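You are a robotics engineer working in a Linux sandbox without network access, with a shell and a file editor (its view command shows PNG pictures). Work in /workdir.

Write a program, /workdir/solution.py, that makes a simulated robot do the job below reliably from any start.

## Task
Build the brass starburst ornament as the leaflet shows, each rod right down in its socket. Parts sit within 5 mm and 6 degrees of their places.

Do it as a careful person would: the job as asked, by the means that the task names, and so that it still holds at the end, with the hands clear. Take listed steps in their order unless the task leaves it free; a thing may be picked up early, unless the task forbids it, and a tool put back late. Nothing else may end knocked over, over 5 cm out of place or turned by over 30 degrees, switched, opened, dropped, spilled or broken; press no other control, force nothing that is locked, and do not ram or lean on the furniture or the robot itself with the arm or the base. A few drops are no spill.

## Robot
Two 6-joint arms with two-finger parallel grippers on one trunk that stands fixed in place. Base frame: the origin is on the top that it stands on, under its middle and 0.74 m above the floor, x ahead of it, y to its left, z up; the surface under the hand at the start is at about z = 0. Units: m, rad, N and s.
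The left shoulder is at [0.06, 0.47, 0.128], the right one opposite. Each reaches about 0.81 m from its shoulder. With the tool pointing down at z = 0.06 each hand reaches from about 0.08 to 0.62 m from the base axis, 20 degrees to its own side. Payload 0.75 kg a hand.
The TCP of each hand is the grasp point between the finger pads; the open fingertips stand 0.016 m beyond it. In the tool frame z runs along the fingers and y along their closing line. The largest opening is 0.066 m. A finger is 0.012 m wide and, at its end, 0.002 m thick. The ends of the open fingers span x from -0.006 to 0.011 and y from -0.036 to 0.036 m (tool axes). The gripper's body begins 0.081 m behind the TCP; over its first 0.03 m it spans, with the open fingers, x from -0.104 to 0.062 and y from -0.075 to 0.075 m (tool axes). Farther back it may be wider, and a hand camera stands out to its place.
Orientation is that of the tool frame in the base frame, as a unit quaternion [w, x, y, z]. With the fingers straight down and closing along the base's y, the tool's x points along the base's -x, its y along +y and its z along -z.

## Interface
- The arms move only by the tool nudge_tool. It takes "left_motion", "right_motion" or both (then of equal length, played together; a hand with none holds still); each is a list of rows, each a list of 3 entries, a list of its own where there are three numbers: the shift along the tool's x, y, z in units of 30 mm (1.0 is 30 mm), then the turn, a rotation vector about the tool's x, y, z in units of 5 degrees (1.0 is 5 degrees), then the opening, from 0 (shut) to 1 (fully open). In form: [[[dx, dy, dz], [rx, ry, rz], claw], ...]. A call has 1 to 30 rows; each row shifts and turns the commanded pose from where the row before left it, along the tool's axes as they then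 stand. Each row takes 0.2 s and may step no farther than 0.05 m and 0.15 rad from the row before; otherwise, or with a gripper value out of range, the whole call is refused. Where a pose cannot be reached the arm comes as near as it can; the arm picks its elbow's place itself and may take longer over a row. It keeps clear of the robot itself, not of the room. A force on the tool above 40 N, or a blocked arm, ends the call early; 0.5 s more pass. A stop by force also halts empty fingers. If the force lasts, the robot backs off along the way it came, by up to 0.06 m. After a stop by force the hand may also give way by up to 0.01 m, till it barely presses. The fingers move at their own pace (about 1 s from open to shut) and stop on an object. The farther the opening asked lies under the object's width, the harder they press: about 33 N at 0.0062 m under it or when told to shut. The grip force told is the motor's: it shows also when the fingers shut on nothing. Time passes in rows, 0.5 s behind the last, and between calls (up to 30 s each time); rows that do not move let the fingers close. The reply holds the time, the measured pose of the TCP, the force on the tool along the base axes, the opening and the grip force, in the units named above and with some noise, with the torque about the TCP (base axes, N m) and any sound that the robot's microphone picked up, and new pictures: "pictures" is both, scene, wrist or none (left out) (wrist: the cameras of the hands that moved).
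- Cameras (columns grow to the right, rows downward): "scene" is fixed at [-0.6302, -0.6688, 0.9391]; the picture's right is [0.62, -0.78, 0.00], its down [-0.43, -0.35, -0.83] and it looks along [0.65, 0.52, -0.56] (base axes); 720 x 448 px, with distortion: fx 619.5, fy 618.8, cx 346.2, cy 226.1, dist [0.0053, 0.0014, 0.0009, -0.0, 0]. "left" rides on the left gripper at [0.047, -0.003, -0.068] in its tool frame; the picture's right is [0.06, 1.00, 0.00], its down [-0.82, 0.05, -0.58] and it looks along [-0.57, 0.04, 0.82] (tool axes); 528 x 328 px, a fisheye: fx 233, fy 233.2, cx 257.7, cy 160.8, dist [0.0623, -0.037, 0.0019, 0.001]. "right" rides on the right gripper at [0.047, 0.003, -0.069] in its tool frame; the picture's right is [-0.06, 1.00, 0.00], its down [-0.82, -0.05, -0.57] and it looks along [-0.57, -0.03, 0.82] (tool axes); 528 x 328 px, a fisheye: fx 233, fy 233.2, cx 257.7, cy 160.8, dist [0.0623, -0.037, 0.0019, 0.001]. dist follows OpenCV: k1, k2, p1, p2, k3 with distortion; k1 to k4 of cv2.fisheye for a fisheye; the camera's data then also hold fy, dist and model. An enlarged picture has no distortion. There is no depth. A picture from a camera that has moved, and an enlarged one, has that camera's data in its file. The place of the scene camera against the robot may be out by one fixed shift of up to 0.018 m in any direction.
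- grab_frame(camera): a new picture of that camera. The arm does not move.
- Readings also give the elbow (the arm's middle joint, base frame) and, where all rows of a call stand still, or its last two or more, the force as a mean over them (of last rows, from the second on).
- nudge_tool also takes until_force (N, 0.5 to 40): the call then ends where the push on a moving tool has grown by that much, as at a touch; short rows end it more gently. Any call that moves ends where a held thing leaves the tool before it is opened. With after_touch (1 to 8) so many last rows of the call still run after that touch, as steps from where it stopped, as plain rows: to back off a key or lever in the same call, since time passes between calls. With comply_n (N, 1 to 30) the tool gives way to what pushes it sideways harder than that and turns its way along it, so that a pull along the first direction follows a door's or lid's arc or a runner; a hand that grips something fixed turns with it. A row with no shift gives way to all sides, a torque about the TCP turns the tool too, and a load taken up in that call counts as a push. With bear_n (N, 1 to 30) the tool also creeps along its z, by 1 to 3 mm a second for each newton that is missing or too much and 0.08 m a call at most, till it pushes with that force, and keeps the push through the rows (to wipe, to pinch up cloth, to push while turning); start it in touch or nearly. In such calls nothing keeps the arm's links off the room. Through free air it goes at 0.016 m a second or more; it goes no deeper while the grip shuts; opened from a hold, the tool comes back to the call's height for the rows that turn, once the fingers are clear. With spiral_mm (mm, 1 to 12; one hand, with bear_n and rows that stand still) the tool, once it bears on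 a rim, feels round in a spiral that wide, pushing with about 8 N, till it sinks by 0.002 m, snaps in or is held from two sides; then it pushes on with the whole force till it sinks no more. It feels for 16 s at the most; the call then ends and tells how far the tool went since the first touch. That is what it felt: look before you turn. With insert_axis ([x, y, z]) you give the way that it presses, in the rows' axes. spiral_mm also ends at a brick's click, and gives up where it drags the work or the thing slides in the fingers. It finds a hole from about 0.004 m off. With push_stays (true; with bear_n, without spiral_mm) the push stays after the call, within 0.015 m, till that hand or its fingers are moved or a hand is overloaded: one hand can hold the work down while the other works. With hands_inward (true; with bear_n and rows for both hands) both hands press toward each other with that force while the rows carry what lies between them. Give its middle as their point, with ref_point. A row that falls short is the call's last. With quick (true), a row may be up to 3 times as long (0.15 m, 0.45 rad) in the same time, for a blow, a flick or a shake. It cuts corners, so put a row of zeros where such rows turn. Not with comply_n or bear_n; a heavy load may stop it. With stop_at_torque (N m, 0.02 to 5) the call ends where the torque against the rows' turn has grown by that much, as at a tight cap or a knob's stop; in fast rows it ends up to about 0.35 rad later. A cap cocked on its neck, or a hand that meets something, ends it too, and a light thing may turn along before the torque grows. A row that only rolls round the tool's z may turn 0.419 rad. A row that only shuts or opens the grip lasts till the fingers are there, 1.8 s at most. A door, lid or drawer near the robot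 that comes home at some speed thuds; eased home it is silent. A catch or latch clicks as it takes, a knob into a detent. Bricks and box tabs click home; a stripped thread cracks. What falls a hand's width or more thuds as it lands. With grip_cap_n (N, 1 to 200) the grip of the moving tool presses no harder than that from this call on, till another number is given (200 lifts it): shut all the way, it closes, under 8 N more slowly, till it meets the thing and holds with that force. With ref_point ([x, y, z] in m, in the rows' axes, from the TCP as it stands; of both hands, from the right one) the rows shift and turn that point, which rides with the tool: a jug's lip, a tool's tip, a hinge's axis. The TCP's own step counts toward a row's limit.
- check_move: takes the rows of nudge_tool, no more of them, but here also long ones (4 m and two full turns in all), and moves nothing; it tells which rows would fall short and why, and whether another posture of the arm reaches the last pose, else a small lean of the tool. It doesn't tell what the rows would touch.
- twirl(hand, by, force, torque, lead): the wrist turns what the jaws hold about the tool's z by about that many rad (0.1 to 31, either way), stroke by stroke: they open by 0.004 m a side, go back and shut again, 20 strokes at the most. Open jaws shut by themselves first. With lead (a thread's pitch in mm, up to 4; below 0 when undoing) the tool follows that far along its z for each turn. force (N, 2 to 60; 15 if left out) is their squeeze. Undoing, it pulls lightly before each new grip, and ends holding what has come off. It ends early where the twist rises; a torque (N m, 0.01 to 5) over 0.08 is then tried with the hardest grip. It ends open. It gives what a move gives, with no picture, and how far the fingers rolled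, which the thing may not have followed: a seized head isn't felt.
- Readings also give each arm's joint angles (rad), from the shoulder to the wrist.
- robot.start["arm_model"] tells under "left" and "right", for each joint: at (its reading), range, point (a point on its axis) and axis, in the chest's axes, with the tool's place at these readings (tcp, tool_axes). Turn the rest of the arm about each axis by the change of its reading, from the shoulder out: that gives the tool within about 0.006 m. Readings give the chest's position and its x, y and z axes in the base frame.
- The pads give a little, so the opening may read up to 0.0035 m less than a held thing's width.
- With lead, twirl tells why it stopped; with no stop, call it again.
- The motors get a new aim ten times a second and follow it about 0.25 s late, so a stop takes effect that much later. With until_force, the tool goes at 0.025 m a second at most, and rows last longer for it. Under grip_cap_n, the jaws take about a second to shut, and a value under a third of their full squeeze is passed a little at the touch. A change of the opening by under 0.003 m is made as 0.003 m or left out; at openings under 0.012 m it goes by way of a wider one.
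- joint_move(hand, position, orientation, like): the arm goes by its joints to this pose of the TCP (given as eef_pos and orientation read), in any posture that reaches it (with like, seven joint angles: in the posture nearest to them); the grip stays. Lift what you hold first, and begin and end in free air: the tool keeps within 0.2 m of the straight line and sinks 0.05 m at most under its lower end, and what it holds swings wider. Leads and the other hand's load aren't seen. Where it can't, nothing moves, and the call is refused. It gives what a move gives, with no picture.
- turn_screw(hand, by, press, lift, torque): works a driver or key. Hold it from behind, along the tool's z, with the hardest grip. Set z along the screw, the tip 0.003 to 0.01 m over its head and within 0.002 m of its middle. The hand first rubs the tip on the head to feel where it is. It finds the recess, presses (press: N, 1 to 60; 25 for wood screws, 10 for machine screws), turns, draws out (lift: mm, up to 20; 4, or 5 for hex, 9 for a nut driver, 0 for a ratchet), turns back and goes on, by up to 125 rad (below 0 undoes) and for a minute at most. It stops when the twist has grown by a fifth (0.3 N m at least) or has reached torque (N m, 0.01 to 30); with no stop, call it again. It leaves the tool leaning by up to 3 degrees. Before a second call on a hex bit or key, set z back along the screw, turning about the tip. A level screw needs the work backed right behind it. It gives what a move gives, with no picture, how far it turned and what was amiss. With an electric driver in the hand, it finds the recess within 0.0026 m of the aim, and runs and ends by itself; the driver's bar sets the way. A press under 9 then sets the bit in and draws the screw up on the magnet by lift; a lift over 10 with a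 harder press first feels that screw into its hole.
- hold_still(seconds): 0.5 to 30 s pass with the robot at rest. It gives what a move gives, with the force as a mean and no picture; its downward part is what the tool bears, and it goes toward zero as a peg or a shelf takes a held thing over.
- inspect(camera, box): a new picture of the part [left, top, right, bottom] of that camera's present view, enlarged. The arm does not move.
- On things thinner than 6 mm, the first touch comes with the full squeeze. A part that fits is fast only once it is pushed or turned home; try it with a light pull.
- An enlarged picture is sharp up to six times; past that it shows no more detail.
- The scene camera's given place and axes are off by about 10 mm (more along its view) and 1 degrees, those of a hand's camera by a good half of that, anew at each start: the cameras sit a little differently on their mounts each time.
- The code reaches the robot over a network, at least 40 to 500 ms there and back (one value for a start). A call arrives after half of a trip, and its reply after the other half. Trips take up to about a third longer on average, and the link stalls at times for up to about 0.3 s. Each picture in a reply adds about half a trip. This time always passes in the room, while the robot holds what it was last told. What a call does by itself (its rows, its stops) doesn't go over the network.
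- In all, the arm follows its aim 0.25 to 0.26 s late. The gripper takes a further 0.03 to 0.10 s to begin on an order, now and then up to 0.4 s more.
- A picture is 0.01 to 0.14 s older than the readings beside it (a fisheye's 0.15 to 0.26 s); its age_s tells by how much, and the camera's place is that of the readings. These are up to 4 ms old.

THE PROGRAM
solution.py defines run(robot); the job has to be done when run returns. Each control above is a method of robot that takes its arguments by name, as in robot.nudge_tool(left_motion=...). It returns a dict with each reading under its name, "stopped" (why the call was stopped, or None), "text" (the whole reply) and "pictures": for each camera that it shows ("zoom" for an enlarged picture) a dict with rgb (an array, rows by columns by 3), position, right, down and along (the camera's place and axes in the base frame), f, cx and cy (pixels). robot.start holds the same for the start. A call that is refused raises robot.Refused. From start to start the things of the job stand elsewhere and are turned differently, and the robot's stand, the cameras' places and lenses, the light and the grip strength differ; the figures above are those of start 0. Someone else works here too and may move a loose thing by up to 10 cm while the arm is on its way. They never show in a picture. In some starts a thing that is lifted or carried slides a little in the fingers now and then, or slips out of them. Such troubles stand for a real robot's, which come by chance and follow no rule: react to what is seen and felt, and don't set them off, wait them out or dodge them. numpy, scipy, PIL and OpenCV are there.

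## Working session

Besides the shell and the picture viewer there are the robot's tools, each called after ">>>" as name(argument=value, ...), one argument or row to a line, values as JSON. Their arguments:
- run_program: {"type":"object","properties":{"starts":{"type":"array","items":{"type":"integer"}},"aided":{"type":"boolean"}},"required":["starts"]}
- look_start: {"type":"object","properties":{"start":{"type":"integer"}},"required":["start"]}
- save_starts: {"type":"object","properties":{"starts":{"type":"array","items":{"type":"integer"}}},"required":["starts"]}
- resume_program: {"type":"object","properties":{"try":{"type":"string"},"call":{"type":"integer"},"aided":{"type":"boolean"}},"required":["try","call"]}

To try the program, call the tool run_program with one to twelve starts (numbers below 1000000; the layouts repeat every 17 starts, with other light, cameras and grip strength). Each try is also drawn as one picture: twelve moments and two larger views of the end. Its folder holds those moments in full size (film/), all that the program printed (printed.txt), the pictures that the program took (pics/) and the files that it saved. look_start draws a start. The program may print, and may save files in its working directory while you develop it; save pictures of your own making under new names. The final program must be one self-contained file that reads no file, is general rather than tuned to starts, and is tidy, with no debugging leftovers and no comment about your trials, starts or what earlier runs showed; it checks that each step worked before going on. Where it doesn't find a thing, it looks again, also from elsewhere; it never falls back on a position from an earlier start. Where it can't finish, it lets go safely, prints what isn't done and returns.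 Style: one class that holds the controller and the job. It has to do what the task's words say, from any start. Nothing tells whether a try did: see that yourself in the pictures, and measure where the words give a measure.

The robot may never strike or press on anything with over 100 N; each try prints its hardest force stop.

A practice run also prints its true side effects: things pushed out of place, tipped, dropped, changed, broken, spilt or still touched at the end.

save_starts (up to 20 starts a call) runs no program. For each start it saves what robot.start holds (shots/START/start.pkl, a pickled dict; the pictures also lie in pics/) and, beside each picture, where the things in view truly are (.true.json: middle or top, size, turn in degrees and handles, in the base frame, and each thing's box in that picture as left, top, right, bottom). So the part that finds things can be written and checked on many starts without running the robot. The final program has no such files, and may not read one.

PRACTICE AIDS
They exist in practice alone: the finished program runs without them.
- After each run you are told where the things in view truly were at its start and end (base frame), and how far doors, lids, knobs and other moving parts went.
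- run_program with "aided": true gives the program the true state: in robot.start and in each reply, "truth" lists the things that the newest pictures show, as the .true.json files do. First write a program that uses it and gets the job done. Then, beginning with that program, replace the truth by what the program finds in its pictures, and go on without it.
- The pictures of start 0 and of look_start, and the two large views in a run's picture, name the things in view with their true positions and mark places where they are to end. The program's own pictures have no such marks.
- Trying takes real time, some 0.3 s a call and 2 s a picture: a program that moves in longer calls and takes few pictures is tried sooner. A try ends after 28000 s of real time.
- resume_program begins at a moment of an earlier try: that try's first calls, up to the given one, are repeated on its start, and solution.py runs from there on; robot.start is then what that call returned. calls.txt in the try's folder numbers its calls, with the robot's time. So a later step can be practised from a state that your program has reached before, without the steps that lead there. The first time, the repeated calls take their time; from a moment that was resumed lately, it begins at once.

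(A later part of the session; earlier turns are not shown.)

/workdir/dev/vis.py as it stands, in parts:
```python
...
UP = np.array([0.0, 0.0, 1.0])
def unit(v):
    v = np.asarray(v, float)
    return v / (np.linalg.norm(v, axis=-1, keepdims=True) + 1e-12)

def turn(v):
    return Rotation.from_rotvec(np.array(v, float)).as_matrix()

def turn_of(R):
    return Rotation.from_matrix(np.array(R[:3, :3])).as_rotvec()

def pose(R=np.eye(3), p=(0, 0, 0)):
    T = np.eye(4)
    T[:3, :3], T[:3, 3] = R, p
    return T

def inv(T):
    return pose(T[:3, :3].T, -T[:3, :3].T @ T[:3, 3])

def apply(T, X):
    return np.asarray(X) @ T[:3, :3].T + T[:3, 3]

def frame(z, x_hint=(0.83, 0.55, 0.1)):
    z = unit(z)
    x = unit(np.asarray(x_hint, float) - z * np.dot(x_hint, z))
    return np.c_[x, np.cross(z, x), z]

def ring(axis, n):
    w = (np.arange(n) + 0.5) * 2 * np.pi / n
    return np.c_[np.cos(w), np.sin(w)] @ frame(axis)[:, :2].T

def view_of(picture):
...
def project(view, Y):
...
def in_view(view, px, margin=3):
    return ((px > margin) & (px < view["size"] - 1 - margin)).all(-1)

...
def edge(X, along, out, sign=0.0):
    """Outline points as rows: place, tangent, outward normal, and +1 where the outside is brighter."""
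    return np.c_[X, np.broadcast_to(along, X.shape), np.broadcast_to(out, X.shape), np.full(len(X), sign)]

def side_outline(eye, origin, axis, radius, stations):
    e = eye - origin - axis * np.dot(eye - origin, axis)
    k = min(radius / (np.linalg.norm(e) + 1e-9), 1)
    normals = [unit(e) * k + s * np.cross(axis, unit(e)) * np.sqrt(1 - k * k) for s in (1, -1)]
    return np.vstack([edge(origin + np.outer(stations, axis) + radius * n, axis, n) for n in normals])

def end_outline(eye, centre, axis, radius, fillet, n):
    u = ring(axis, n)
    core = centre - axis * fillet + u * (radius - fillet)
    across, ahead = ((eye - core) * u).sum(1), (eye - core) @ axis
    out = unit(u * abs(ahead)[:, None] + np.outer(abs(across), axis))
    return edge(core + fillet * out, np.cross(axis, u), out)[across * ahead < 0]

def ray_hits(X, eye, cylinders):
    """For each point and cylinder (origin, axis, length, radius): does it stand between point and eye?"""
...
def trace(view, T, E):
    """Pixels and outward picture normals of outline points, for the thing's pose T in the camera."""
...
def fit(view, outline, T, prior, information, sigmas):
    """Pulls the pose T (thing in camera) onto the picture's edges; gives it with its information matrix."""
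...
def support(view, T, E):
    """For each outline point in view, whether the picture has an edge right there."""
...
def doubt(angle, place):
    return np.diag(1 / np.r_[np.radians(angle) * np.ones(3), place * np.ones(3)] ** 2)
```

```bash
cd /workdir; cat > dev/kin.py <<'E'

SIDE = {"left": 1, "right": -1}
UPPER_ARM, ELBOW_SET, FOREARM, HAND = 0.3059, 0.1962, 0.3, 0.1998

def spin(axis, angle):
    angle = np.asarray(angle, float)
    i, j = (axis + 1) % 3, (axis + 2) % 3
    R = np.zeros(angle.shape + (3, 3))
    R[..., axis, axis] = 1
    R[..., i, i] = R[..., j, j] = np.cos(angle)
    R[..., j, i], R[..., i, j] = np.sin(angle), -np.sin(angle)
    return R

def shoulder(hand):
    return np.array([0.06, 0.47 * SIDE[hand], 0.128])

def chain(hand, q):
    """Elbow, wrist and tool pose for joint angles q (or for an array of them)."""
    q, s = np.asarray(q, float), -SIDE[hand]
    waist = spin(2, s * q[..., 0])
    elbow = shoulder(hand) + UPPER_ARM * (waist @ spin(1, q[..., 1] + ELBOW_SET))[..., 2]
    fore = waist @ spin(1, q[..., 1] + q[..., 2])
    wrist = elbow + FOREARM * fore[..., 2]
    T = np.zeros(q.shape[:-1] + (4, 4))
    T[..., :3, :3] = fore @ spin(2, s * q[..., 3]) @ spin(1, q[..., 4]) @ spin(2, s * q[..., 5])
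    T[..., :3, 3], T[..., 3, 3] = wrist + HAND * T[..., :3, 2], 1
    return elbow, wrist, T

def forward(hand, q):
    return chain(hand, q)[2]

def backward(hand, T):
    """Joint angles (elbow up, wrist not flipped) for tool poses, and the wrist's distance from the shoulder."""
    s = -SIDE[hand]
    w = T[..., :3, 3] - HAND * T[..., :3, 2] - shoulder(hand)
    span = np.linalg.norm(w, axis=-1)
    bend = np.arccos(np.clip((span ** 2 - UPPER_ARM ** 2 - FOREARM ** 2) / (2 * UPPER_ARM * FOREARM), -1, 1))
    heading = np.arctan2(w[..., 1], w[..., 0])
    upper = np.arccos(w[..., 2] / span) - np.arctan2(FOREARM * np.sin(bend), UPPER_ARM + FOREARM * np.cos(bend))
    R = np.swapaxes(spin(2, heading) @ spin(1, upper + bend), -1, -2) @ T[..., :3, :3]
    return np.stack([s * heading, upper - ELBOW_SET, bend + ELBOW_SET, s * np.arctan2(R[..., 1, 2], R[..., 0, 2]),
                     np.arccos(np.clip(R[..., 2, 2], -1, 1)), s * np.arctan2(R[..., 2, 1], -R[..., 2, 0])], -1), span
E
cat > dev/base2.py <<'E'
import pickle
np.set_printoptions(precision=2,suppress=True,linewidth=200)
def tool(r,h):
    q=r[h+'_orientation']; return pose(Rotation.from_quat([*q[1:],q[0]]).as_matrix(),r[h+'_eef_pos'])
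def cam(p): return pose(Rotation.from_matrix(np.c_[p['right'],p['down'],p['along']]).as_matrix(),p['position'])
def joints(r,h): return np.delete(r[h+'_joint angles'],2)
class B:
    def __init__(s,robot):
        s.r=robot; s.last=robot.start; s.log=[]; s.claw={'left':1,'right':1}; s.cmd={h:tool(s.last,h) for h in SIDE}
        s.mount={h:inv(tool(s.last,h))@cam(s.last['pictures'][h]) for h in SIDE}; s.lens={h:view_of(s.last['pictures'][h]) for h in SIDE}
    def rec(s): return {a:b for a,b in s.last.items() if a not in('truth','pictures','text')}
    def jm(s,h,T):
        q=Rotation.from_matrix(T[:3,:3]).as_quat(); like=np.insert(backward(h,T)[0],2,0)
        s.last=s.r.joint_move(hand=h,position=T[:3,3].tolist(),orientation=[q[3],*q[:3]],like=like.tolist()); s.cmd[h]=T.copy(); s.log.append(('move',h,T.copy(),s.rec()))
    def play(s,h,Ts,**k):
        rows=[];C=s.cmd[h]
        for T in Ts:
            D=inv(C)@T; rows.append([(D[:3,3]/.03).tolist(),(np.degrees(turn_of(D))/5).tolist(),s.claw[h]]); C=T
        for i in range(0,len(rows),30):
            s.last=s.r.nudge_tool(**{h+'_motion':rows[i:i+30]},**k)
            if s.last['stopped']: print(s.last['stopped']); C=tool(s.last,h); break
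        s.cmd[h]=C.copy(); s.log.append(('move',h,C.copy(),s.rec()))
    def go(s,h,T,step=0.03,rest=1,**k):
        C=s.cmd[h]; w=turn_of(inv(C)@T); n=int(max(1,np.ceil(np.linalg.norm(T[:3,3]-C[:3,3])/step),np.ceil(np.linalg.norm(w)/.12)))
        s.play(h,[pose(C[:3,:3]@turn(w*t),C[:3,3]*(1-t)+T[:3,3]*t) for t in np.arange(1,n+1)/n]+[T]*rest,**k)
    def zoom(s,h,X,w,tag=''):
        u=project(s.lens[h],apply(inv(tool(s.last,h)@s.mount[h]),X)); u=np.clip(u,[w,w],[528-w,328-w])
        r=s.r.inspect(camera=h,box=[float(v) for v in(*(u-w),*(u+w))]); p=r['pictures']['zoom']; s.log.append(('zoom',h,tag,p,s.rec(),s.cmd[h].copy())); return p
    def save(s): pickle.dump(s.log,open('log.pkl','wb'))
    def truth(s,name): return [t for t in s.r.start['truth'] if name in t['name']]
E
cat dev/vis.py dev/kin.py dev/base2.py > solution.py; cat >> solution.py <<'E'
def run(robot):
    b=B(robot); rng=np.random.default_rng(1)
    st=b.truth('stand')[0]; hub=np.array([*st['centre'][:2],0.1045]); b.log.append(('truth',st))
    D=frame([0,0,-1],[-1,0,0])
    for h in SIDE: b.jm(h,pose(D,[0.28,0.27*SIDE[h],0.3]))
    for h in SIDE:
        for c in(1,.5):
            b.claw[h]=c; b.play(h,[b.cmd[h]]*4); b.zoom(h,b.cmd[h][:3,3]+[0,0,-.01],130 if c==1 else 80,'fingers')
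        n=0
        while n<14:
            a=rng.uniform(0,np.pi)*SIDE[h]; t=np.radians(rng.uniform(0,52)); d=np.array([np.sin(t)*np.cos(a),np.sin(t)*np.sin(a),np.cos(t)])
            T=pose(frame(-d,[-1,0,0])@spin(2,rng.uniform(-1,1)),hub+d*rng.uniform(.14,.18)); q,span=backward(h,T)
            if span>.585 or not .4<q[4]<2.1 or (T[:3,3]-.2*T[:3,2])[0]<0.06 or (T[:3,3]-.2*T[:3,2])[0]>hub[0]+.15: continue
            n+=1; b.go(h,T); b.zoom(h,hub+[0,0,.015],72,'hub')
            if n%4==0:
                for k in range(4):
                    b.go(h,b.cmd[h]@pose(turn(rng.normal(size=3)*.02),rng.normal(size=3)*.004*(k+1)/2)); b.zoom(h,hub+[0,0,.015],72,'hub')
        b.go(h,pose(D,[0.28,0.27*SIDE[h],0.3]))
        for k in range(60):
            q=backward(h,b.cmd[h])[0]; b.go(h,forward(h,q+rng.normal(size=6)*[.004,.004,.006,.012,.012,.012]*rng.choice([.5,1,2])),rest=int(k%2))
    b.save()
E
```

```text
(no output)
```

>>> run_program(
  starts=[3,9],
  aided=true,
)

```text
start 3: the program ran to its end; ended at 228 s after 236 calls; force stops 0; side effects: none; picture: runs/006_start3/film.png
truly, at the start (base frame, m): starburst stand middle [0.266, -0.022, 0.076], turned -132.0 degrees; long gold-tipped rod middle [0.32, 0.359, 0.083], turned -81.0 degrees; black-tipped rod middle [0.252, 0.404, 0.071], turned -81.0 degrees; black-tipped rod middle [0.27, 0.294, 0.071], turned -81.0 degrees; black-tipped rod middle [0.338, 0.248, 0.071], turned -81.0 degrees; black-tipped rod middle [0.274, -0.291, 0.071], turned -84.0 degrees; black-tipped rod middle [0.327, -0.229, 0.071], turned -84.0 degrees; black-tipped rod middle [0.34, -0.34, 0.071], turned -84.0 degrees; short white-tipped rod middle [0.261, 0.349, 0.058], turned -81.0 degrees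; short white-tipped rod middle [0.311, 0.414, 0.058], turned -81.0 degrees; short white-tipped rod middle [0.329, 0.303, 0.058], turned -81.0 degrees; short white-tipped rod middle [0.268, -0.235, 0.058], turned -84.0 degrees; short white-tipped rod middle [0.286, -0.402, 0.058], turned -84.0 degrees; short white-tipped rod middle [0.334, -0.284, 0.058], turned -84.0 degrees; oak rod block middle [0.307, -0.316, 0.02], turned -84.0 degrees; oak rod block middle [0.295, 0.326, 0.02], turned -81.0 degrees
truly, at the end (base frame, m): starburst stand middle [0.266, -0.022, 0.076], turned -132.0 degrees; long gold-tipped rod middle [0.32, 0.359, 0.083], turned -81.0 degrees; black-tipped rod middle [0.252, 0.404, 0.071], turned -81.0 degrees; black-tipped rod middle [0.27, 0.294, 0.071], turned -81.0 degrees; black-tipped rod middle [0.338, 0.248, 0.071], turned -81.0 degrees; black-tipped rod middle [0.274, -0.291, 0.071], turned -84.0 degrees; black-tipped rod middle [0.327, -0.229, 0.071], turned -84.0 degrees; black-tipped rod middle [0.34, -0.34, 0.071], turned -84.0 degrees; short white-tipped rod middle [0.261, 0.349, 0.058], turned -81.0 degrees; short white-tipped rod middle [0.311, 0.414, 0.058], turned -81.0 degrees; short white-tipped rod middle [0.329, 0.303, 0.058], turned -81.0 degrees; short white-tipped rod middle [0.268, -0.235, 0.058], turned -84.0 degrees; short white-tipped rod middle [0.286, -0.402, 0.058], turned -84.0 degrees; short white-tipped rod middle [0.334, -0.284, 0.058], turned -84.0 degrees; oak rod block middle [0.295, 0.326, 0.02], turned -81.0 degrees; oak rod block middle [0.307, -0.316, 0.02], turned -84.0 degrees

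start 9: the program ran to its end; ended at 262 s after 236 calls; force stops 0; side effects: none; picture: runs/006_start9/film.png
truly, at the start (base frame, m): starburst stand middle [0.199, 0.012, 0.076], turned 110.0 degrees; long gold-tipped rod middle [0.349, 0.365, 0.083], turned -88.0 degrees; black-tipped rod middle [0.286, 0.418, 0.071], turned -88.0 degrees; black-tipped rod middle [0.291, 0.306, 0.071], turned -88.0 degrees; black-tipped rod middle [0.353, 0.253, 0.071], turned -88.0 degrees; black-tipped rod middle [0.258, -0.297, 0.071], turned -103.0 degrees; black-tipped rod middle [0.329, -0.256, 0.071], turned -103.0 degrees; black-tipped rod middle [0.304, -0.365, 0.071], turned -103.0 degrees; short white-tipped rod middle [0.289, 0.362, 0.058], turned -88.0 degrees; short white-tipped rod middle [0.346, 0.421, 0.058], turned -88.0 degrees; short white-tipped rod middle [0.351, 0.309, 0.058], turned -88.0 degrees; short white-tipped rod middle [0.27, -0.243, 0.058], turned -103.0 degrees; short white-tipped rod middle [0.234, -0.407, 0.058], turned -103.0 degrees; short white-tipped rod middle [0.317, -0.31, 0.058], turned -103.0 degrees; oak rod block middle [0.32, 0.336, 0.02], turned -88.0 degrees; oak rod block middle [0.281, -0.331, 0.02], turned -103.0 degrees
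truly, at the end (base frame, m): starburst stand middle [0.199, 0.012, 0.076], turned 110.0 degrees; long gold-tipped rod middle [0.349, 0.365, 0.083], turned -88.0 degrees; black-tipped rod middle [0.286, 0.418, 0.071], turned -88.0 degrees; black-tipped rod middle [0.291, 0.306, 0.071], turned -88.0 degrees; black-tipped rod middle [0.353, 0.253, 0.071], turned -88.0 degrees; black-tipped rod middle [0.258, -0.297, 0.071], turned -103.0 degrees; black-tipped rod middle [0.329, -0.256, 0.071], turned -103.0 degrees; black-tipped rod middle [0.304, -0.365, 0.071], turned -103.0 degrees; short white-tipped rod middle [0.289, 0.362, 0.058], turned -88.0 degrees; short white-tipped rod middle [0.346, 0.421, 0.058], turned -88.0 degrees; short white-tipped rod middle [0.351, 0.309, 0.058], turned -88.0 degrees; short white-tipped rod middle [0.27, -0.243, 0.058], turned -103.0 degrees; short white-tipped rod middle [0.234, -0.407, 0.058], turned -103.0 degrees; short white-tipped rod middle [0.317, -0.31, 0.058], turned -103.0 degrees; oak rod block middle [0.32, 0.336, 0.02], turned -88.0 degrees; starburst leaflet middle [0.529, 0.374, 0.133], turned -100.0 degrees
```

```bash
cd /workdir; cat > dev/plot.py <<'E'
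import cv2,numpy as np
def scatter(panels,path,cols=6,S=230):
    ims=[]
    for title,x,y,*c in panels:
        x=np.asarray(x,float);y=np.asarray(y,float); im=np.full((S,S,3),255,np.uint8); lo=np.array([x.min(),y.min()]); hi=np.array([x.max(),y.max()])+1e-9
        f=lambda a,b:(int(10+(a-lo[0])/(hi[0]-lo[0])*(S-20)),int(S-10-(b-lo[1])/(hi[1]-lo[1])*(S-40)))
        cv2.line(im,f(lo[0],0),f(hi[0],0),(200,200,200)); cv2.line(im,f(0,lo[1]),f(0,hi[1]),(200,200,200))
        for i,(a,b) in enumerate(zip(x,y)): cv2.circle(im,f(a,b),2,[(255,0,0),(0,0,255),(0,160,0),(0,0,0)][int(c[0][i])%4 if c else 0],-1)
        cv2.putText(im,title,(3,11),0,.4,(0,0,0)); cv2.putText(im,f'x{lo[0]:.3g}..{hi[0]:.3g} y{lo[1]:.3g}..{hi[1]:.3g}',(3,24),0,.38,(0,0,0)); cv2.rectangle(im,(0,0),(S-1,S-1),(0,0,0)); ims.append(im)
    while len(ims)%cols: ims.append(ims[0]*0)
    cv2.imwrite(path,np.vstack([np.hstack(ims[i:i+cols]) for i in range(0,len(ims),cols)]))
E
cat > dev/fric.py <<'E'
exec(open('dev/vis.py').read()+open('dev/kin.py').read()+open('dev/base2.py').read())
import sys; sys.path.insert(0,'dev'); from plot import scatter
P=[]
for s in(3,9):
    L=pickle.load(open(f'runs/006_start{s}/log.pkl','rb')); X=[];Y=[];C=[]
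    for h in SIDE:
        M=[l for l in L if l[0]=='move' and l[1]==h]
        qc=np.array([backward(h,l[2])[0] for l in M]); qm=np.array([joints(l[3],h) for l in M])
        e=np.array([np.r_[(forward(h,joints(l[3],h))-tool(l[3],h))[:3,3]*1000,np.degrees(turn_of(inv(forward(h,joints(l[3],h)))@tool(l[3],h)))] for l in M]); print(s,h,e.mean(0),e.std(0))
        X.append(np.clip(np.diff(qm,axis=0),-.04,.04)*1000); Y.append((qc-qm)[1:]*1000); C+=[(h=='left')+2*(i<len(M)-61) for i in range(len(M)-1)]
    X=np.vstack(X);Y=np.vstack(Y); P+=[(f'{s} j{j} cmd-q vs dq',X[:,j]+np.random.rand(len(X))*.5,Y[:,j],C) for j in range(6)]
scatter(P,'dev/v.png')
E
python3 dev/fric.py
```

```text
3 left [-0.04 -0.07 -0.   -0.   -0.03 -0.05] [0.25 0.19 0.29 0.05 0.06 0.06]
3 right [-0.07  0.08 -0.08  0.   -0.06  0.06] [0.25 0.25 0.29 0.07 0.06 0.07]
9 left [-0.02 -0.11  0.01 -0.01 -0.04 -0.06] [0.23 0.2  0.25 0.06 0.07 0.06]
9 right [-0.02  0.05 -0.05  0.01 -0.04  0.03] [0.24 0.24 0.29 0.07 0.07 0.06]
```

View /workdir/dev/v.png

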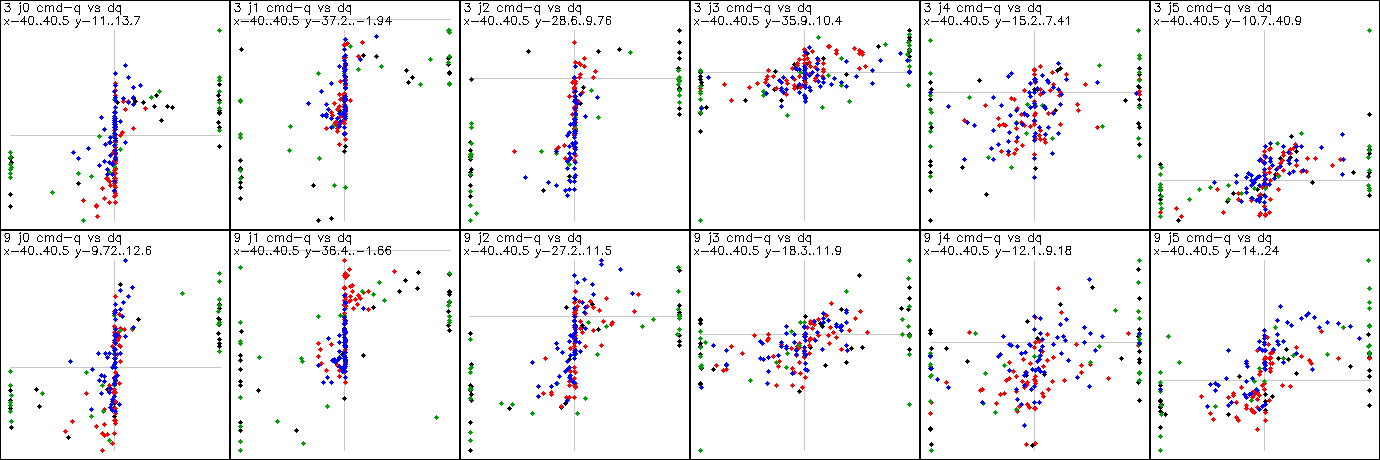

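```bash
cd /workdir; cat > dev/fric2.py <<'E'
exec(open('dev/vis.py').read()+open('dev/kin.py').read()+open('dev/base2.py').read())
L=pickle.load(open(f'runs/006_start3/log.pkl','rb')); h='left'
M=[l for l in L if l[0]=='move' and l[1]==h][-61:]
qc=np.array([backward(h,l[2])[0] for l in M])*1000; qm=np.array([joints(l[3],h) for l in M])*1000
im=np.full((900,1000,3),255,np.uint8)
for j in range(6):
    m=qm[:,j].mean(); k=140/max(np.ptp(np.r_[qc[:,j],qm[:,j]]),1); m=(np.r_[qc[:,j],qm[:,j]].max()+np.r_[qc[:,j],qm[:,j]].min())/2
    for a,c in((qc,(0,0,255)),(qm,(255,0,0))):
        p=np.c_[10+16*np.arange(61),150*j+75-(a[:,j]-m)*k].astype(np.int32); cv2.polylines(im,[p],False,c,1,16)
        for u in p: cv2.circle(im,tuple(u),2,c,-1)
    cv2.putText(im,f'j{j} span {140/k:.0f}',(5,150*j+14),0,.5,(0,0,0))
cv2.imwrite('dev/v.png',im)
E
python3 dev/fric2.py
```

```text
(no output)
```

View /workdir/dev/v.png

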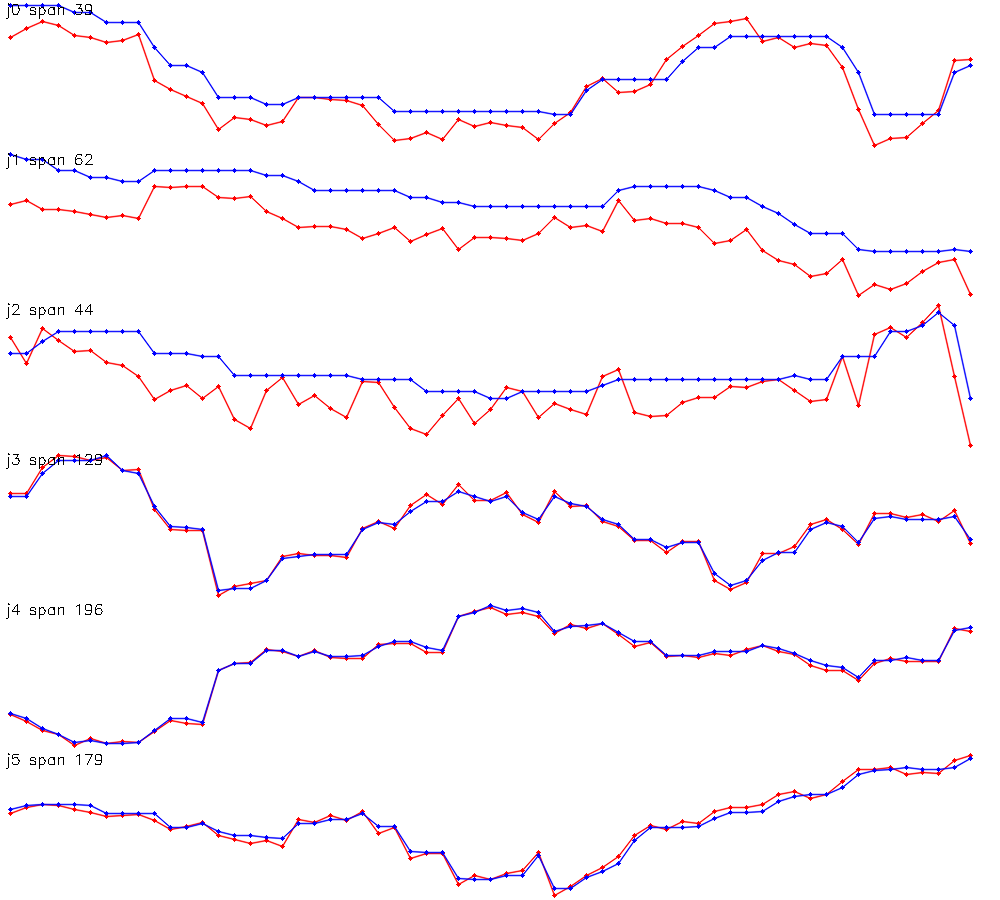

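```bash
cd /workdir; cat > dev/models.py <<'E'

BALL_Z, BALL_R, STEM_R = 0.1045, 0.024, 0.007
BASE_TOP, BASE_R, BASE_FILLET = -0.0565, 0.06, 0.0015
MOUTH, TUBE_R, LIP, BORE_R, CHAMFER = 0.0468, 0.00535, 0.0006, 0.0034, 0.00146
RINGS = {"gold": [(0, 0)], "black": [(26, 60 * k) for k in range(6)], "white": [(52, 30 + 60 * k) for k in range(6)]}
KINDS = [kind for kind, sockets in RINGS.items() for _ in sockets]
AXES = np.array([spin(2, np.radians(a)) @ spin(1, np.radians(t)) @ UP for sockets in RINGS.values() for t, a in sockets])
LENGTH = {"gold": 0.15, "black": 0.125, "white": 0.1}
HEAD_R, HEAD_LENGTH, HEAD_FILLET, SHAFT_R, TIP_FILLET = 0.007, 0.02, 0.003, 0.003, 0.0008
SEAT = 0.025
BLOCK_TOP, ROD_FOOT = 0.04, 0.008

def cylinder(origin, axis, length, radius):
    return np.r_[origin, axis, length, radius][None]

def rod_solid(T, kind, pad=0.0):
    """A rod's frame lies on its head's end, with z running to its tip."""
    return np.r_[cylinder(T[:3, 3] - pad * T[:3, 2], T[:3, 2], HEAD_LENGTH + 2 * pad, HEAD_R + pad),
                 cylinder(T[:3, 3], T[:3, 2], LENGTH[kind] + pad, SHAFT_R + pad)]

def seated(socket):
    return pose(frame(-AXES[socket]), AXES[socket] * (SEAT + LENGTH[KINDS[socket]]))

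STAND_SOLID = np.vstack([cylinder(np.zeros(3), a, MOUTH, TUBE_R) for a in AXES]
                        + [cylinder(UP * BASE_TOP, UP, -BASE_TOP, STEM_R),
                           cylinder(-UP * BALL_Z, UP, BALL_Z + BASE_TOP - BASE_FILLET, BASE_R - 0.0005)])

def stand_outline(eye, filled, others):
    """The stand's visible edges in its own frame (origin in the ball); the last column numbers the sockets."""
    parts = []
    for i, axis in enumerate(AXES):
        u = ring(axis, 20)
        bore = edge(axis * (MOUTH - CHAMFER) + BORE_R * u, np.cross(axis, u), u, 1)
        ray = unit(eye - bore[:, :3])
        slope = np.maximum(ray @ axis, 0.01)[:, None]
        open_to_eye = np.linalg.norm(BORE_R * u + (ray / slope - axis) * CHAMFER, axis=1) < TUBE_R - LIP - 0.0001
        E = np.vstack([bore[open_to_eye & (i not in filled)], end_outline(eye, axis * MOUTH, axis, TUBE_R, LIP, 28),
                       side_outline(eye, np.zeros(3), axis, TUBE_R, np.linspace(BALL_R + 0.003, MOUTH - 0.002, 9))])
        parts.append(np.c_[E, np.full(len(E), i)])
    u, k = ring(eye, 80), BALL_R / np.linalg.norm(eye)
    out = unit(eye) * k + u * np.sqrt(1 - k * k)
    E = np.vstack([edge(BALL_R * out, np.cross(unit(eye), u), out),
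                   end_outline(eye, UP * BASE_TOP, UP, BASE_R, BASE_FILLET, 200),
                   side_outline(eye, np.zeros(3), UP, BASE_R, np.linspace(0.004 - BALL_Z, BASE_TOP - 0.004, 12)),
                   side_outline(eye, np.zeros(3), UP, STEM_R, np.linspace(-0.047, -0.026, 8))])
    E = np.vstack(parts + [np.c_[E, np.full(len(E), -1)]])
    X = E[:, :3] + 0.0002 * E[:, 6:9]
    hit = ray_hits(X, eye, np.vstack([STAND_SOLID, *others]))
    own = np.flatnonzero(E[:, 10] >= 0)
    hit[own, E[own, 10].astype(int)] = False
    ahead = (X * unit(eye - X)).sum(1)
    return E[~hit.any(1) & ~((ahead < 0) & ((X * X).sum(1) - ahead ** 2 < BALL_R ** 2))]

def rod_outline(eye, kind, shown, others=()):
    """A rod's visible edges in its own frame, over the length that is shown."""
    o = np.zeros(3)
    head = np.vstack([end_outline(eye, o, -UP, HEAD_R, HEAD_FILLET, 64),
                      end_outline(eye, UP * HEAD_LENGTH, UP, HEAD_R, HEAD_FILLET, 64),
                      side_outline(eye, o, UP, HEAD_R, np.linspace(HEAD_FILLET, HEAD_LENGTH - HEAD_FILLET, 12))])
    shaft = np.vstack([side_outline(eye, o, UP, SHAFT_R, np.arange(HEAD_LENGTH + 0.001, shown - 0.001, 0.002)),
                       end_outline(eye, UP * shown, UP, SHAFT_R, TIP_FILLET, 40)])
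    solid = np.r_[cylinder(UP * 0.001, UP, HEAD_LENGTH - 0.002, HEAD_R), cylinder(o, UP, shown, SHAFT_R)]
    E = np.vstack([head[~ray_hits(head[:, :3], eye, solid[1:])[:, 0]], shaft[~ray_hits(shaft[:, :3], eye, solid[:1])[:, 0]]])
    return E[~ray_hits(E[:, :3], eye, np.vstack(others)).any(1)] if len(others) else E

def finger_corners(side, width):
    """In the tool frame: along the inner lower edge to the tip, across it, and back along the outer upper edge."""
    return np.array([[-0.0099, 0.0028, -0.0142], [0.0007, -0.0001, 0.0158], [0.0106, -0.0001, 0.016],
                     [0.0106, 0.0015, 0.016], [0.0155, 0.0129, -0.009]]) * [1, side, 1] + [0, side * width / 2, 0]

def finger_outline(width):
    parts = []
    for s in (1, -1):
        c = finger_corners(s, width)
        for a, b, out, n in zip(c, c[1:], ([-1, -s, 0], [0, -s, 0.3], [1, 0, 1], [1, s, 1]), (18, 16, 4, 24)):
            parts.append(edge(a + np.outer(np.linspace(0.1, 0.9, n), b - a), unit(b - a), unit(out), 1))
    return np.vstack(parts)

def behind_fingers(eye, X, width, pad=0.001):
    """Which points (tool frame) the fingers hide from the eye, taking them as a screen through their outline."""
    flat = lambda P: np.c_[-(P - eye)[:, 0], (P - eye)[:, 1]] / np.maximum((P - eye)[:, 2:], 1e-3)
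    p, hidden = flat(X), np.zeros(len(X), bool)
    for s in (1, -1):
        c = flat(finger_corners(s, width) + [pad, -s * pad, 0])
        inside = np.ones(len(X), bool)
        for a, b in zip(c, c[1:]):
            inside &= s * ((b - a)[0] * (p - a)[:, 1] - (b - a)[1] * (p - a)[:, 0]) <= 0
        hidden |= inside
    return hidden & (X[:, 2] > 0.012)

def hunt(view, outline, guesses, reach, keep):
    """Slides each guess's outline over the picture by up to reach pixels; gives the poses that match best."""
    if "maps" not in view:
        view["maps"] = []
        for a in np.arange(8) * np.pi / 4:
            g = view["gx"] * np.float32(np.cos(a)) + view["gy"] * np.float32(np.sin(a))
            light = g.mean(2)
            for e in (np.hypot(light, 2 * np.linalg.norm(g - light[..., None], axis=2)), np.maximum(light, 0) * 2):
                e = cv2.resize(e / (e + 0.6), None, fx=1 / 3, fy=1 / 3, interpolation=cv2.INTER_AREA)
                view["maps"].append(cv2.GaussianBlur(e, (0, 0), 0.8) - cv2.GaussianBlur(e, (0, 0), 4) * 0.8)
    r = int(reach / 3) + 1
    maps = np.pad(np.array(view["maps"]), ((0, 0), (2 * r, 2 * r), (2 * r, 2 * r)))
    found = []
    for T in guesses:
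        E = outline(T)
        _, px, n = trace(view, T, E)
        use = in_view(view, px, 4 - 3 * r)
        layer = 2 * (np.round(np.arctan2(n[:, 1], n[:, 0]) / (np.pi / 4)).astype(int) % 8) + (E[:, 9] > 0)
        score = np.zeros((2 * r + 1, 2 * r + 1), np.float32)
        for (x, y), k in zip(np.round((px[use] - 1) / 3).astype(int) + r, layer[use]):
            score += maps[k, y:y + 2 * r + 1, x:x + 2 * r + 1]
        dy, dx = np.unravel_index(score.argmax(), score.shape)
        moved = T.copy()
        depth = np.mean(apply(T, E[:, :3])[:, 2]) if len(E) else 0
        moved[:2, 3] += np.array([dx - r, dy - r]) * 3 * depth / view["f"]
        found.append((float(score.max()) / np.sqrt(max(len(E), 1)), moved))
    return [T for _, T in sorted(found, key=lambda f: -f[0])[:keep]]
E
cat > dev/lib.py <<'E'
exec(open('/workdir/dev/vis.py').read()+open('/workdir/dev/kin.py').read()+open('/workdir/dev/models.py').read()+open('/workdir/dev/base2.py').read())
from plot import scatter
def show(p,v,items,k=1):
    im=cv2.resize(p['rgb'][:,:,::-1],None,fx=k,fy=k,interpolation=cv2.INTER_CUBIC)
    for T,E in items:
        for q in trace(v,T,E)[1]: cv2.circle(im,tuple(np.round(q*k+(k-1)/2).astype(int)),1 if k>1 else 0,(0,255,0),-1)
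    return im
def grid(ims,cols,path='/workdir/dev/v.png',k=1):
    ims=[cv2.resize(i,ims[0].shape[1::-1]) for i in ims]
    while len(ims)%cols: ims.append(ims[0]*0)
    cv2.imwrite(path,cv2.resize(np.vstack([np.hstack(ims[i:i+cols]) for i in range(0,len(ims),cols)]),None,fx=k,fy=k,interpolation=cv2.INTER_AREA))
def calib(p,rec,h):
    v=view_of(p); T0=inv(cam(p))@tool(rec,h); E=finger_outline(rec[h+'_grip_width']); o=lambda T:E
    c=[fit(v,o,T,T0,doubt(.4,.008),(5,4,3,2,2,1.5,1.5))[0] for T in hunt(v,o,[pose(p=[0,0,d])@T0 for d in np.arange(-.027,.028,.003)],90,3)]
    sc=[support(v,T,E).mean() for T in c]; return inv(c[int(np.argmax(sc))]),max(sc)
E
cat > dev/err.py <<'E'
from lib import *
import time
out={}
for s in(3,9):
    L=pickle.load(open(f'../runs/006_start{s}/log.pkl','rb')); st=[l[1] for l in L if l[0]=='truth'][0]; W=pose(spin(2,np.radians(st['yaw'])),[*st['centre'][:2],BALL_Z])
    for h in SIDE:
        F=[calib(l[3],l[4],h) for l in L if l[0]=='zoom' and l[1]==h and l[2]=='fingers']; print(s,h,[(f[0][:3,3]*1000,round(f[1],2)) for f in F]); M=F[0][0]; R=[];SC=[]; t0=time.time()
        for l in L:
            if l[0]=='zoom' and l[1]==h and l[2]=='hub':
                v=view_of(l[3]); Tt=tool(l[4],h); T0=inv(Tt@M)@W
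                def o(T):
                    E=stand_outline(inv(T)[:3,3],(),()); return E[~behind_fingers(M[:3,3],apply(M@T,E[:,:3]),.033)]
                def top(T): E=o(T); return E[(E[:,10]>=0)&(np.linalg.norm(E[:,:3],axis=1)>.04)]
                g=[pose(T0[:3,:3]@spin(2,a),T0[:3,3]*k) for k in(.93,1,1.07) for a in(-.08,0,.08)]
                T=hunt(v,top,g,130,1)[0]; T,_=fit(v,top,T,T,doubt(4,.01),(4,3)); T,H=fit(v,o,T,T0,doubt(4,.02),(6,5,4,3,2,2,1.5,1.5,1.5))
                SC.append(support(v,T,o(T)).mean()); R.append((l[4],l[5],W@inv(T)@inv(M),H))
        print(np.array(SC),(time.time()-t0)/len(SC)); out[s,h]=R
pickle.dump(out,open('err.pkl','wb'))
E
cd dev; python3 err.py
```

```text
3 left [(array([ 50.02,  -3.1 , -72.43]), np.float64(1.0)), (array([ 50.17,  -3.09, -72.51]), np.float64(0.98))]
[0.8  0.74 0.72 0.78 0.77 0.78 0.78 0.79 0.79 0.76 0.73 0.79 0.79 0.78 0.78 0.78 0.78 0.74 0.76 0.77 0.77 0.78 0.8  0.78 0.74 0.8 ] 0.2906310191521278
3 right [(array([ 45.34,   1.26, -68.85]), np.float64(1.0)), (array([ 45.55,   1.32, -68.96]), np.float64(0.9))]
[0.76 0.71 0.79 0.72 0.7  0.71 0.71 0.74 0.76 0.77 0.79 0.73 0.73 0.75 0.79 0.77 0.76 0.76 0.79 0.76 0.77 0.77 0.77 0.78 0.78 0.8 ] 0.2781267716334416
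9 left [(array([ 53.66,  -4.03, -76.74]), np.float64(0.96)), (array([ 53.9 ,  -3.86, -76.75]), np.float64(0.85))]
[0.76 0.75 0.71 0.75 0.74 0.75 0.78 0.75 0.81 0.78 0.73 0.76 0.77 0.76 0.78 0.77 0.74 0.75 0.79 0.75 0.75 0.76 0.74 0.75 0.74 0.73] 0.2795936052615826
9 right [(array([ 55.09,   2.18, -78.94]), np.float64(0.99)), (array([ 55.29,   2.3 , -79.01]), np.float64(0.98))]
[0.78 0.76 0.78 0.76 0.77 0.76 0.76 0.75 0.75 0.79 0.72 0.75 0.74 0.75 0.74 0.77 0.74 0.76 0.75 0.81 0.8  0.81 0.81 0.8  0.79 0.74] 0.29478339965526873
```

```bash
cd /workdir/dev; cat > err2.py <<'E'
from lib import *
from scipy.optimize import least_squares
out=pickle.load(open('err.pkl','rb')); P=[]
def torque(h,q):
    def U(q):
        e,w,T=chain(h,q); return .8*(e[...,2]+.128)/2+.9*(e[...,2]+w[...,2])/2+.9*(w+.08*T[...,:3,2]-.012*T[...,:3,0])[...,2]
    return np.stack([-(U(q+1e-5*a)-U(q))/1e-5*9.81 for a in np.eye(6)],-1)
for (s,h),R in out.items():
    q=np.array([joints(r[0],h) for r in R]); Tt=np.array([r[2] for r in R]); qt=backward(h,Tt)[0]; qc=np.array([backward(h,r[1])[0] for r in R]); tau=torque(h,q)
    d=np.sign(np.diff(q,axis=0,prepend=q[:1]))
    P+=[(f'{s}{h} j{j} true-read(mrad) vs tau',tau[:,j] if j else (qc-q)[:,0],(qt-q)[:,j]*1000,d[:,j]>0) for j in range(6)]
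    Tr=np.array([tool(r[0],h) for r in R]); Tr[:,:3,:3]=forward(h,q)[:,:3,:3]
    for name,use in(('off',[0]),('off+flex',[0,1]),('off+flex+dir',[0,1,2]),('off+flex+sign',[0,1,3]),('all',[0,1,2,3])):
        Fs=np.array([np.ones_like(q),tau,d,np.tanh(tau/.03)])[use]
        def res(x):
            Tm=pose(turn([0,0,x[6]]),x[:3])@forward(h,q+(x[7:].reshape(-1,1,6)*Fs).sum(0))@np.linalg.inv(forward(h,q))@Tr@pose(turn(x[3:6]))
            return np.r_[np.concatenate([np.r_[(apply(a,[0,0,.1])-apply(b,[0,0,.1]))*1000,np.degrees(turn_of(inv(a)@b))*2] for a,b in zip(Tm,Tt)]),x[:3]*500,x[3:7]*50,x[7:]*10]
        o=least_squares(res,np.zeros(7+6*len(use))); r=o.fun[:6*len(q)].reshape(-1,6); print(s,h,name,r.std(0)*[1,1,1,.5,.5,.5],(o.x[7:].reshape(-1,6)*1000).round().tolist() if name in('all','off+flex') else '')
scatter(P,'v.png')
E
python3 err2.py
```

```text
3 left off [0.51 0.71 0.53 0.1  0.19 0.13] 
3 left off+flex [0.38 0.57 0.36 0.13 0.22 0.08] [[13.0, 2.0, -17.0, -19.0, -16.0, 35.0], [0.0, -0.0, 4.0, 12.0, -10.0, 5.0]]
3 left off+flex+dir [0.35 0.5  0.37 0.15 0.21 0.1 ] 
3 left off+flex+sign [0.39 0.57 0.35 0.14 0.22 0.08] 
3 left all [0.36 0.48 0.37 0.15 0.21 0.1 ] [[12.0, -2.0, -10.0, -19.0, -9.0, 37.0], [-0.0, 0.0, 5.0, 8.0, -13.0, 5.0], [1.0, -0.0, -0.0, 0.0, 1.0, -1.0], [-0.0, -2.0, -10.0, 1.0, -7.0, -2.0]]
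3 right off [0.62 0.75 0.56 0.14 0.2  0.17] 
3 right off+flex [0.33 0.64 0.35 0.16 0.23 0.11] [[-6.0, 3.0, 8.0, -12.0, 20.0, 41.0], [0.0, 0.0, -2.0, 11.0, 14.0, -32.0]]
3 right off+flex+dir [0.33 0.58 0.32 0.16 0.21 0.1 ] 
3 right off+flex+sign [0.35 0.58 0.35 0.17 0.22 0.09] 
3 right all [0.33 0.53 0.33 0.16 0.21 0.08] [[-6.0, 1.0, 4.0, -11.0, 20.0, 41.0], [-0.0, 0.0, -2.0, 12.0, 19.0, 8.0], [0.0, -0.0, -0.0, -1.0, -1.0, -0.0], [0.0, 1.0, 4.0, -1.0, -2.0, -3.0]]
9 left off [0.62 0.43 0.51 0.31 0.22 0.06] 
9 left off+flex [0.35 0.42 0.32 0.29 0.19 0.07] [[20.0, 27.0, -41.0, -45.0, -21.0, 40.0], [0.0, -1.0, 8.0, 0.0, 13.0, -0.0]]
9 left off+flex+dir [0.35 0.41 0.32 0.28 0.19 0.07] 
9 left off+flex+sign [0.3  0.42 0.3  0.29 0.19 0.07] 
9 left all [0.31 0.4  0.3  0.28 0.19 0.07] [[20.0, 14.0, -17.0, -45.0, -22.0, 40.0], [-0.0, -1.0, 6.0, -7.0, 15.0, -5.0], [0.0, -0.0, 0.0, 1.0, -0.0, -0.0], [0.0, 14.0, -17.0, 2.0, -0.0, -1.0]]
9 right off [0.69 0.89 0.43 0.17 0.15 0.12] 
9 right off+flex [0.32 0.81 0.42 0.14 0.28 0.1 ] [[-28.0, -29.0, 24.0, 32.0, 33.0, -29.0], [-0.0, 1.0, -3.0, 20.0, 11.0, 31.0]]
9 right off+flex+dir [0.33 0.78 0.45 0.11 0.27 0.1 ] 
9 right off+flex+sign [0.37 0.65 0.42 0.13 0.28 0.11] 
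9 right all [0.37 0.65 0.39 0.12 0.27 0.11] [[-29.0, -15.0, 17.0, 33.0, 35.0, -31.0], [-0.0, 1.0, -5.0, 20.0, 24.0, 13.0], [0.0, -1.0, 0.0, 0.0, 1.0, -0.0], [0.0, -15.0, 17.0, -0.0, -4.0, 2.0]]
```

View /workdir/dev/v.png

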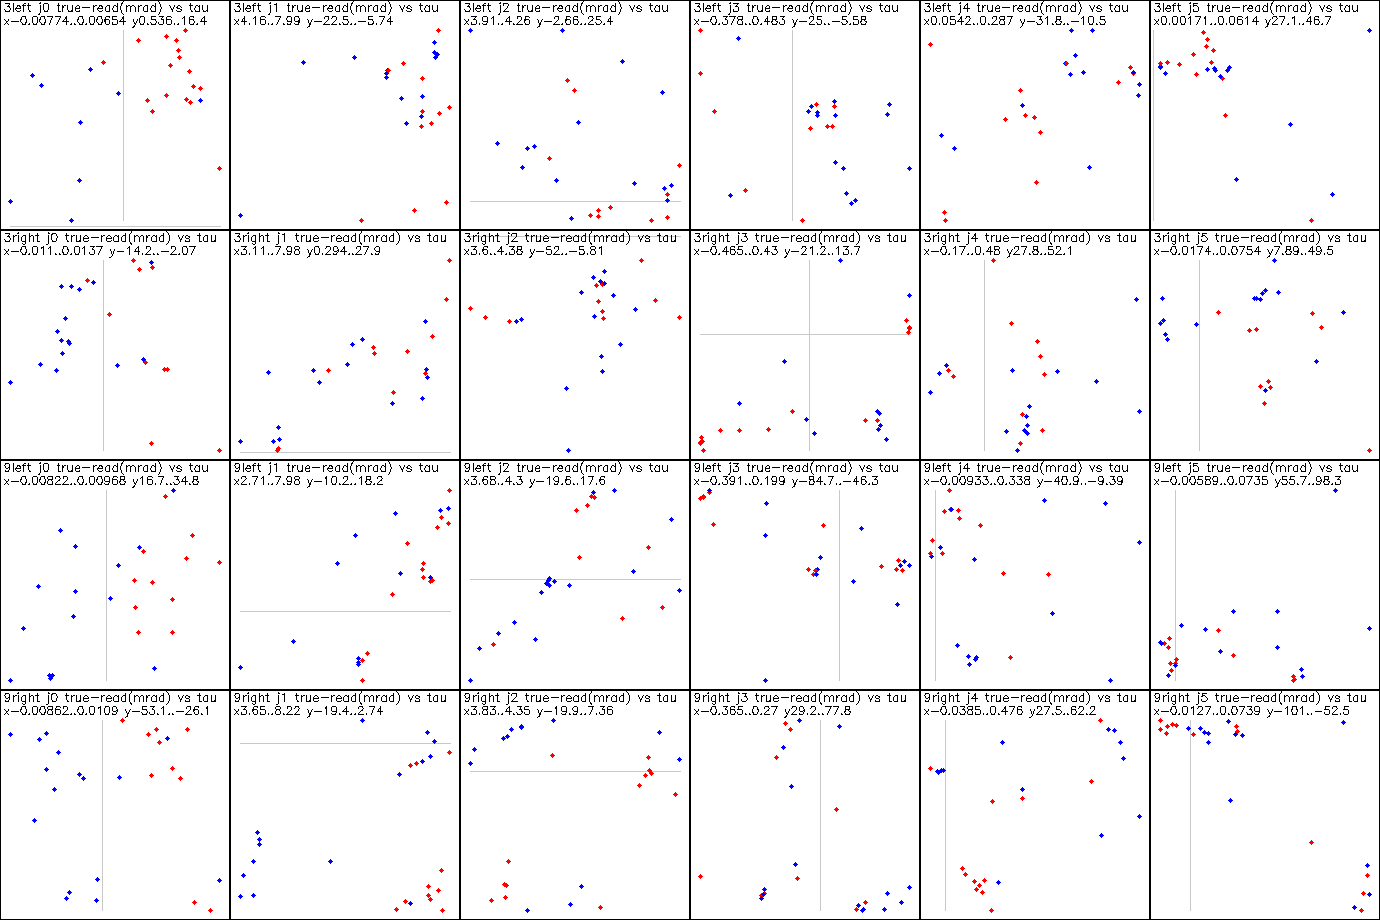

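```bash
cd /workdir/dev; cat > room.py <<'E'
from lib import *
from scipy.optimize import least_squares
np.set_printoptions(precision=3)
S={s:pickle.load(open(f'../shots/{s}/start.pkl','rb'))['pictures']['scene'] for s in range(17)}
def ray(s,u): p=S[s]; return p['position'],unit(cam(p)[:3,:3]@[(u[0]-p['cx'])/p['f'],(u[1]-p['cy'])/p['fy'],1])
def tri(o):
    A=np.zeros((3,3));b=np.zeros(3)
    for s,u in o: c,d=ray(s,u); P=np.eye(3)-np.outer(d,d); A+=P; b+=P@c
    return np.linalg.solve(A,b)
def onz(s,u,z=0): c,d=ray(s,u); return c+d*(z-c[2])/d[2]
print('mast bottom',tri([(0,(287,328)),(12,(287,290)),(5,(250,279)),(13,(146,300)),(15,(295,368))]))
print('mast top',tri([(0,(183,128)),(12,(208,140)),(5,(160,126)),(9,(118,105))]))
print('table back', [(s,onz(s,u)) for s,u in((0,(675,292)),(12,(622,315)),(11,(695,356)),(15,(637,182)),(2,(680,296)),(7,(700,266)),(9,(652,275)),(4,(675,98)))])
for s,a,b,c in((11,(322,212),(367,63),(380,178)),(2,(347,242),(423,100),(425,205)),(8,(338,222),(392,80),(397,182))):
    A=onz(s,a); o,d=ray(s,b); print('leaflet',s,A,onz(s,b,.265),onz(s,c))
for s,u in((11,(352,37)),(2,(401,35)),(0,(367,80)),(12,(402,100))): print('sill',s,[onz(s,u,z) for z in(.15,.2,.25,.3)])
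X=[];Y=[]
for s in(3,9):
    L=pickle.load(open(f'../runs/006_start{s}/log.pkl','rb'))
    for h in SIDE:
        M=[l for l in L if l[0]=='move' and l[1]==h]
        qc=np.array([backward(h,l[2])[0] for l in M]); qm=np.array([joints(l[3],h) for l in M]); e,w,T=chain(h,qm)
        r=lambda p:np.linalg.norm((p-shoulder(h))[:,:2],axis=1); tip=w+.08*T[:,:3,2]
        X.append(np.c_[np.diff(qm,axis=0),r(tip)[1:],(r(tip)-r(e))[1:]]); Y.append((qc-qm)[1:]*1000)
X=np.vstack(X);Y=np.vstack(Y)
for j in range(6):
    for nm,m in(('small',(abs(X[:,j])>.0015)&(abs(X[:,j])<.03)),('big',abs(X[:,j])>.03)):
        A=np.c_[np.ones(m.sum()),np.sign(X[m,j]),X[m,6]-.45]; o=least_squares(lambda x:A@x-Y[m,j],np.zeros(3),loss='soft_l1'); print(j,nm,m.sum(),o.x.round(1),np.median(abs(o.fun)).round(1)*1.48)
E
python3 room.py
cat > rodgeo.py <<'E'
from lib import *
import lib
ims=[];sets=[]
import json
for s in(0,2,8,13):
    L=pickle.load(open(f'../runs/005_start{s}/log.pkl','rb'))
    for h in SIDE:
        Z=[l for l in L if l[0]=='zoom' and l[1]==h]; M,sc=calib(Z[0][3],Z[0][4],h); l=Z[-1]; v=view_of(l[3]); kind='gold' if h=='left' else 'black'
        T0=inv(M)@pose(p=[0,0,.04]); o=lambda T:rod_outline(inv(T)[:3,3],kind,LENGTH[kind]-.032)
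        g=[pose(T0[:3,:3]@turn([a,b,0]),T0[:3,3]*k) for k in(.85,.92,1,1.08,1.16) for a in(-.05,0,.05) for b in(-.05,0,.05)]
        T=hunt(v,o,g,150,1)[0]; T,H=fit(v,o,T,T,doubt(3,.02),(6,5,4,3,3,2,2,1.5,1.5)); print(s,h,round(sc,2),(M@T)[:3,3]*1000,np.degrees((M@T)[:2,2]),support(v,T,o(T)).mean())
        ims.append(show(l[3],v,[(T,o(T))])[100:480,140:420]); sets.append((v,T,kind))
grid(ims,4,k=1.2)
E
python3 rodgeo.py
```

```text
mast bottom [ 0.007 -0.008  0.084]
mast top [-0.173 -0.044  0.593]
table back [(0, array([ 0.734, -0.573,  0.   ])), (12, array([ 0.698, -0.579,  0.   ])), (11, array([ 0.631, -0.565,  0.   ])), (15, array([ 0.8  , -0.618,  0.   ])), (2, array([ 0.656, -0.37 ,  0.   ])), (7, array([ 0.732, -0.536,  0.   ])), (9, array([ 0.732, -0.584,  0.   ])), (4, array([ 0.696, -0.595,  0.   ]))]
leaflet 11 [0.388 0.168 0.   ] [0.602 0.267 0.265] [0.583 0.187 0.   ]
leaflet 2 [0.356 0.204 0.   ] [0.553 0.177 0.265] [0.583 0.171 0.   ]
leaflet 8 [0.366 0.204 0.   ] [0.539 0.224 0.265] [0.576 0.226 0.   ]
sill 11 [array([0.881, 0.652, 0.15 ]), array([0.794, 0.548, 0.2  ]), array([0.707, 0.444, 0.25 ]), array([0.619, 0.34 , 0.3  ])]
sill 2 [array([1.135, 0.694, 0.15 ]), array([1.01 , 0.597, 0.2  ]), array([0.885, 0.5  , 0.25 ]), array([0.761, 0.403, 0.3  ])]
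sill 0 [array([1.074, 0.592, 0.15 ]), array([0.966, 0.512, 0.2  ]), array([0.858, 0.432, 0.25 ]), array([0.75 , 0.353, 0.3  ])]
sill 12 [array([0.933, 0.54 , 0.15 ]), array([0.856, 0.462, 0.2  ]), array([0.78 , 0.384, 0.25 ]), array([0.703, 0.306, 0.3  ])]
0 small 126 [-0.4  4.3 -5.4] 2.96
0 big 62 [ 0.2  4.5 -5.4] 2.368
1 small 117 [-17.1   6.4 -27.8] 3.404
1 big 65 [-19.5  10.9 -86.5] 2.96
2 small 131 [-10.1   7.4 -21. ] 3.996
2 big 76 [-8.   7.9  3.9] 4.144
3 small 208 [ -2.5   1.7 -12.1] 2.664
3 big 83 [ 0.9  3.9 11.5] 4.4399999999999995
4 small 208 [-1.5  1.4  6.7] 3.2560000000000002
4 big 94 [-1.6  1.9  0.9] 3.7
5 small 206 [ 0.4  4.  -6.3] 3.552
5 big 82 [ 0.7  5.3 -1. ] 4.8839999999999995
0 left 0.93 [ 3.91  3.36 35.06] [-0.13  1.67] 0.9398907103825137
0 right 0.94 [ 7.25  3.28 36.95] [0.8  2.14] 0.7295597484276729
2 left 0.74 [ 4.28 -0.41 34.57] [-0.24  0.09] 0.745945945945946
2 right 0.95 [ 7.58 -4.04 31.57] [ 2.24 -0.12] 0.937888198757764
8 left 0.73 [ 4.88 -1.7  30.71] [-0.52 -0.68] 0.8232044198895028
8 right 0.78 [ -3.12 -11.78  37.05] [ 0.01 -3.43] 0.79375
13 left 0.99 [ 3.6  -4.34 29.94] [-3.21 -0.11] 0.9337016574585635
13 right 0.98 [ 3.98 -6.23 36.44] [ 0.98 -2.95] 0.8098159509202454
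```

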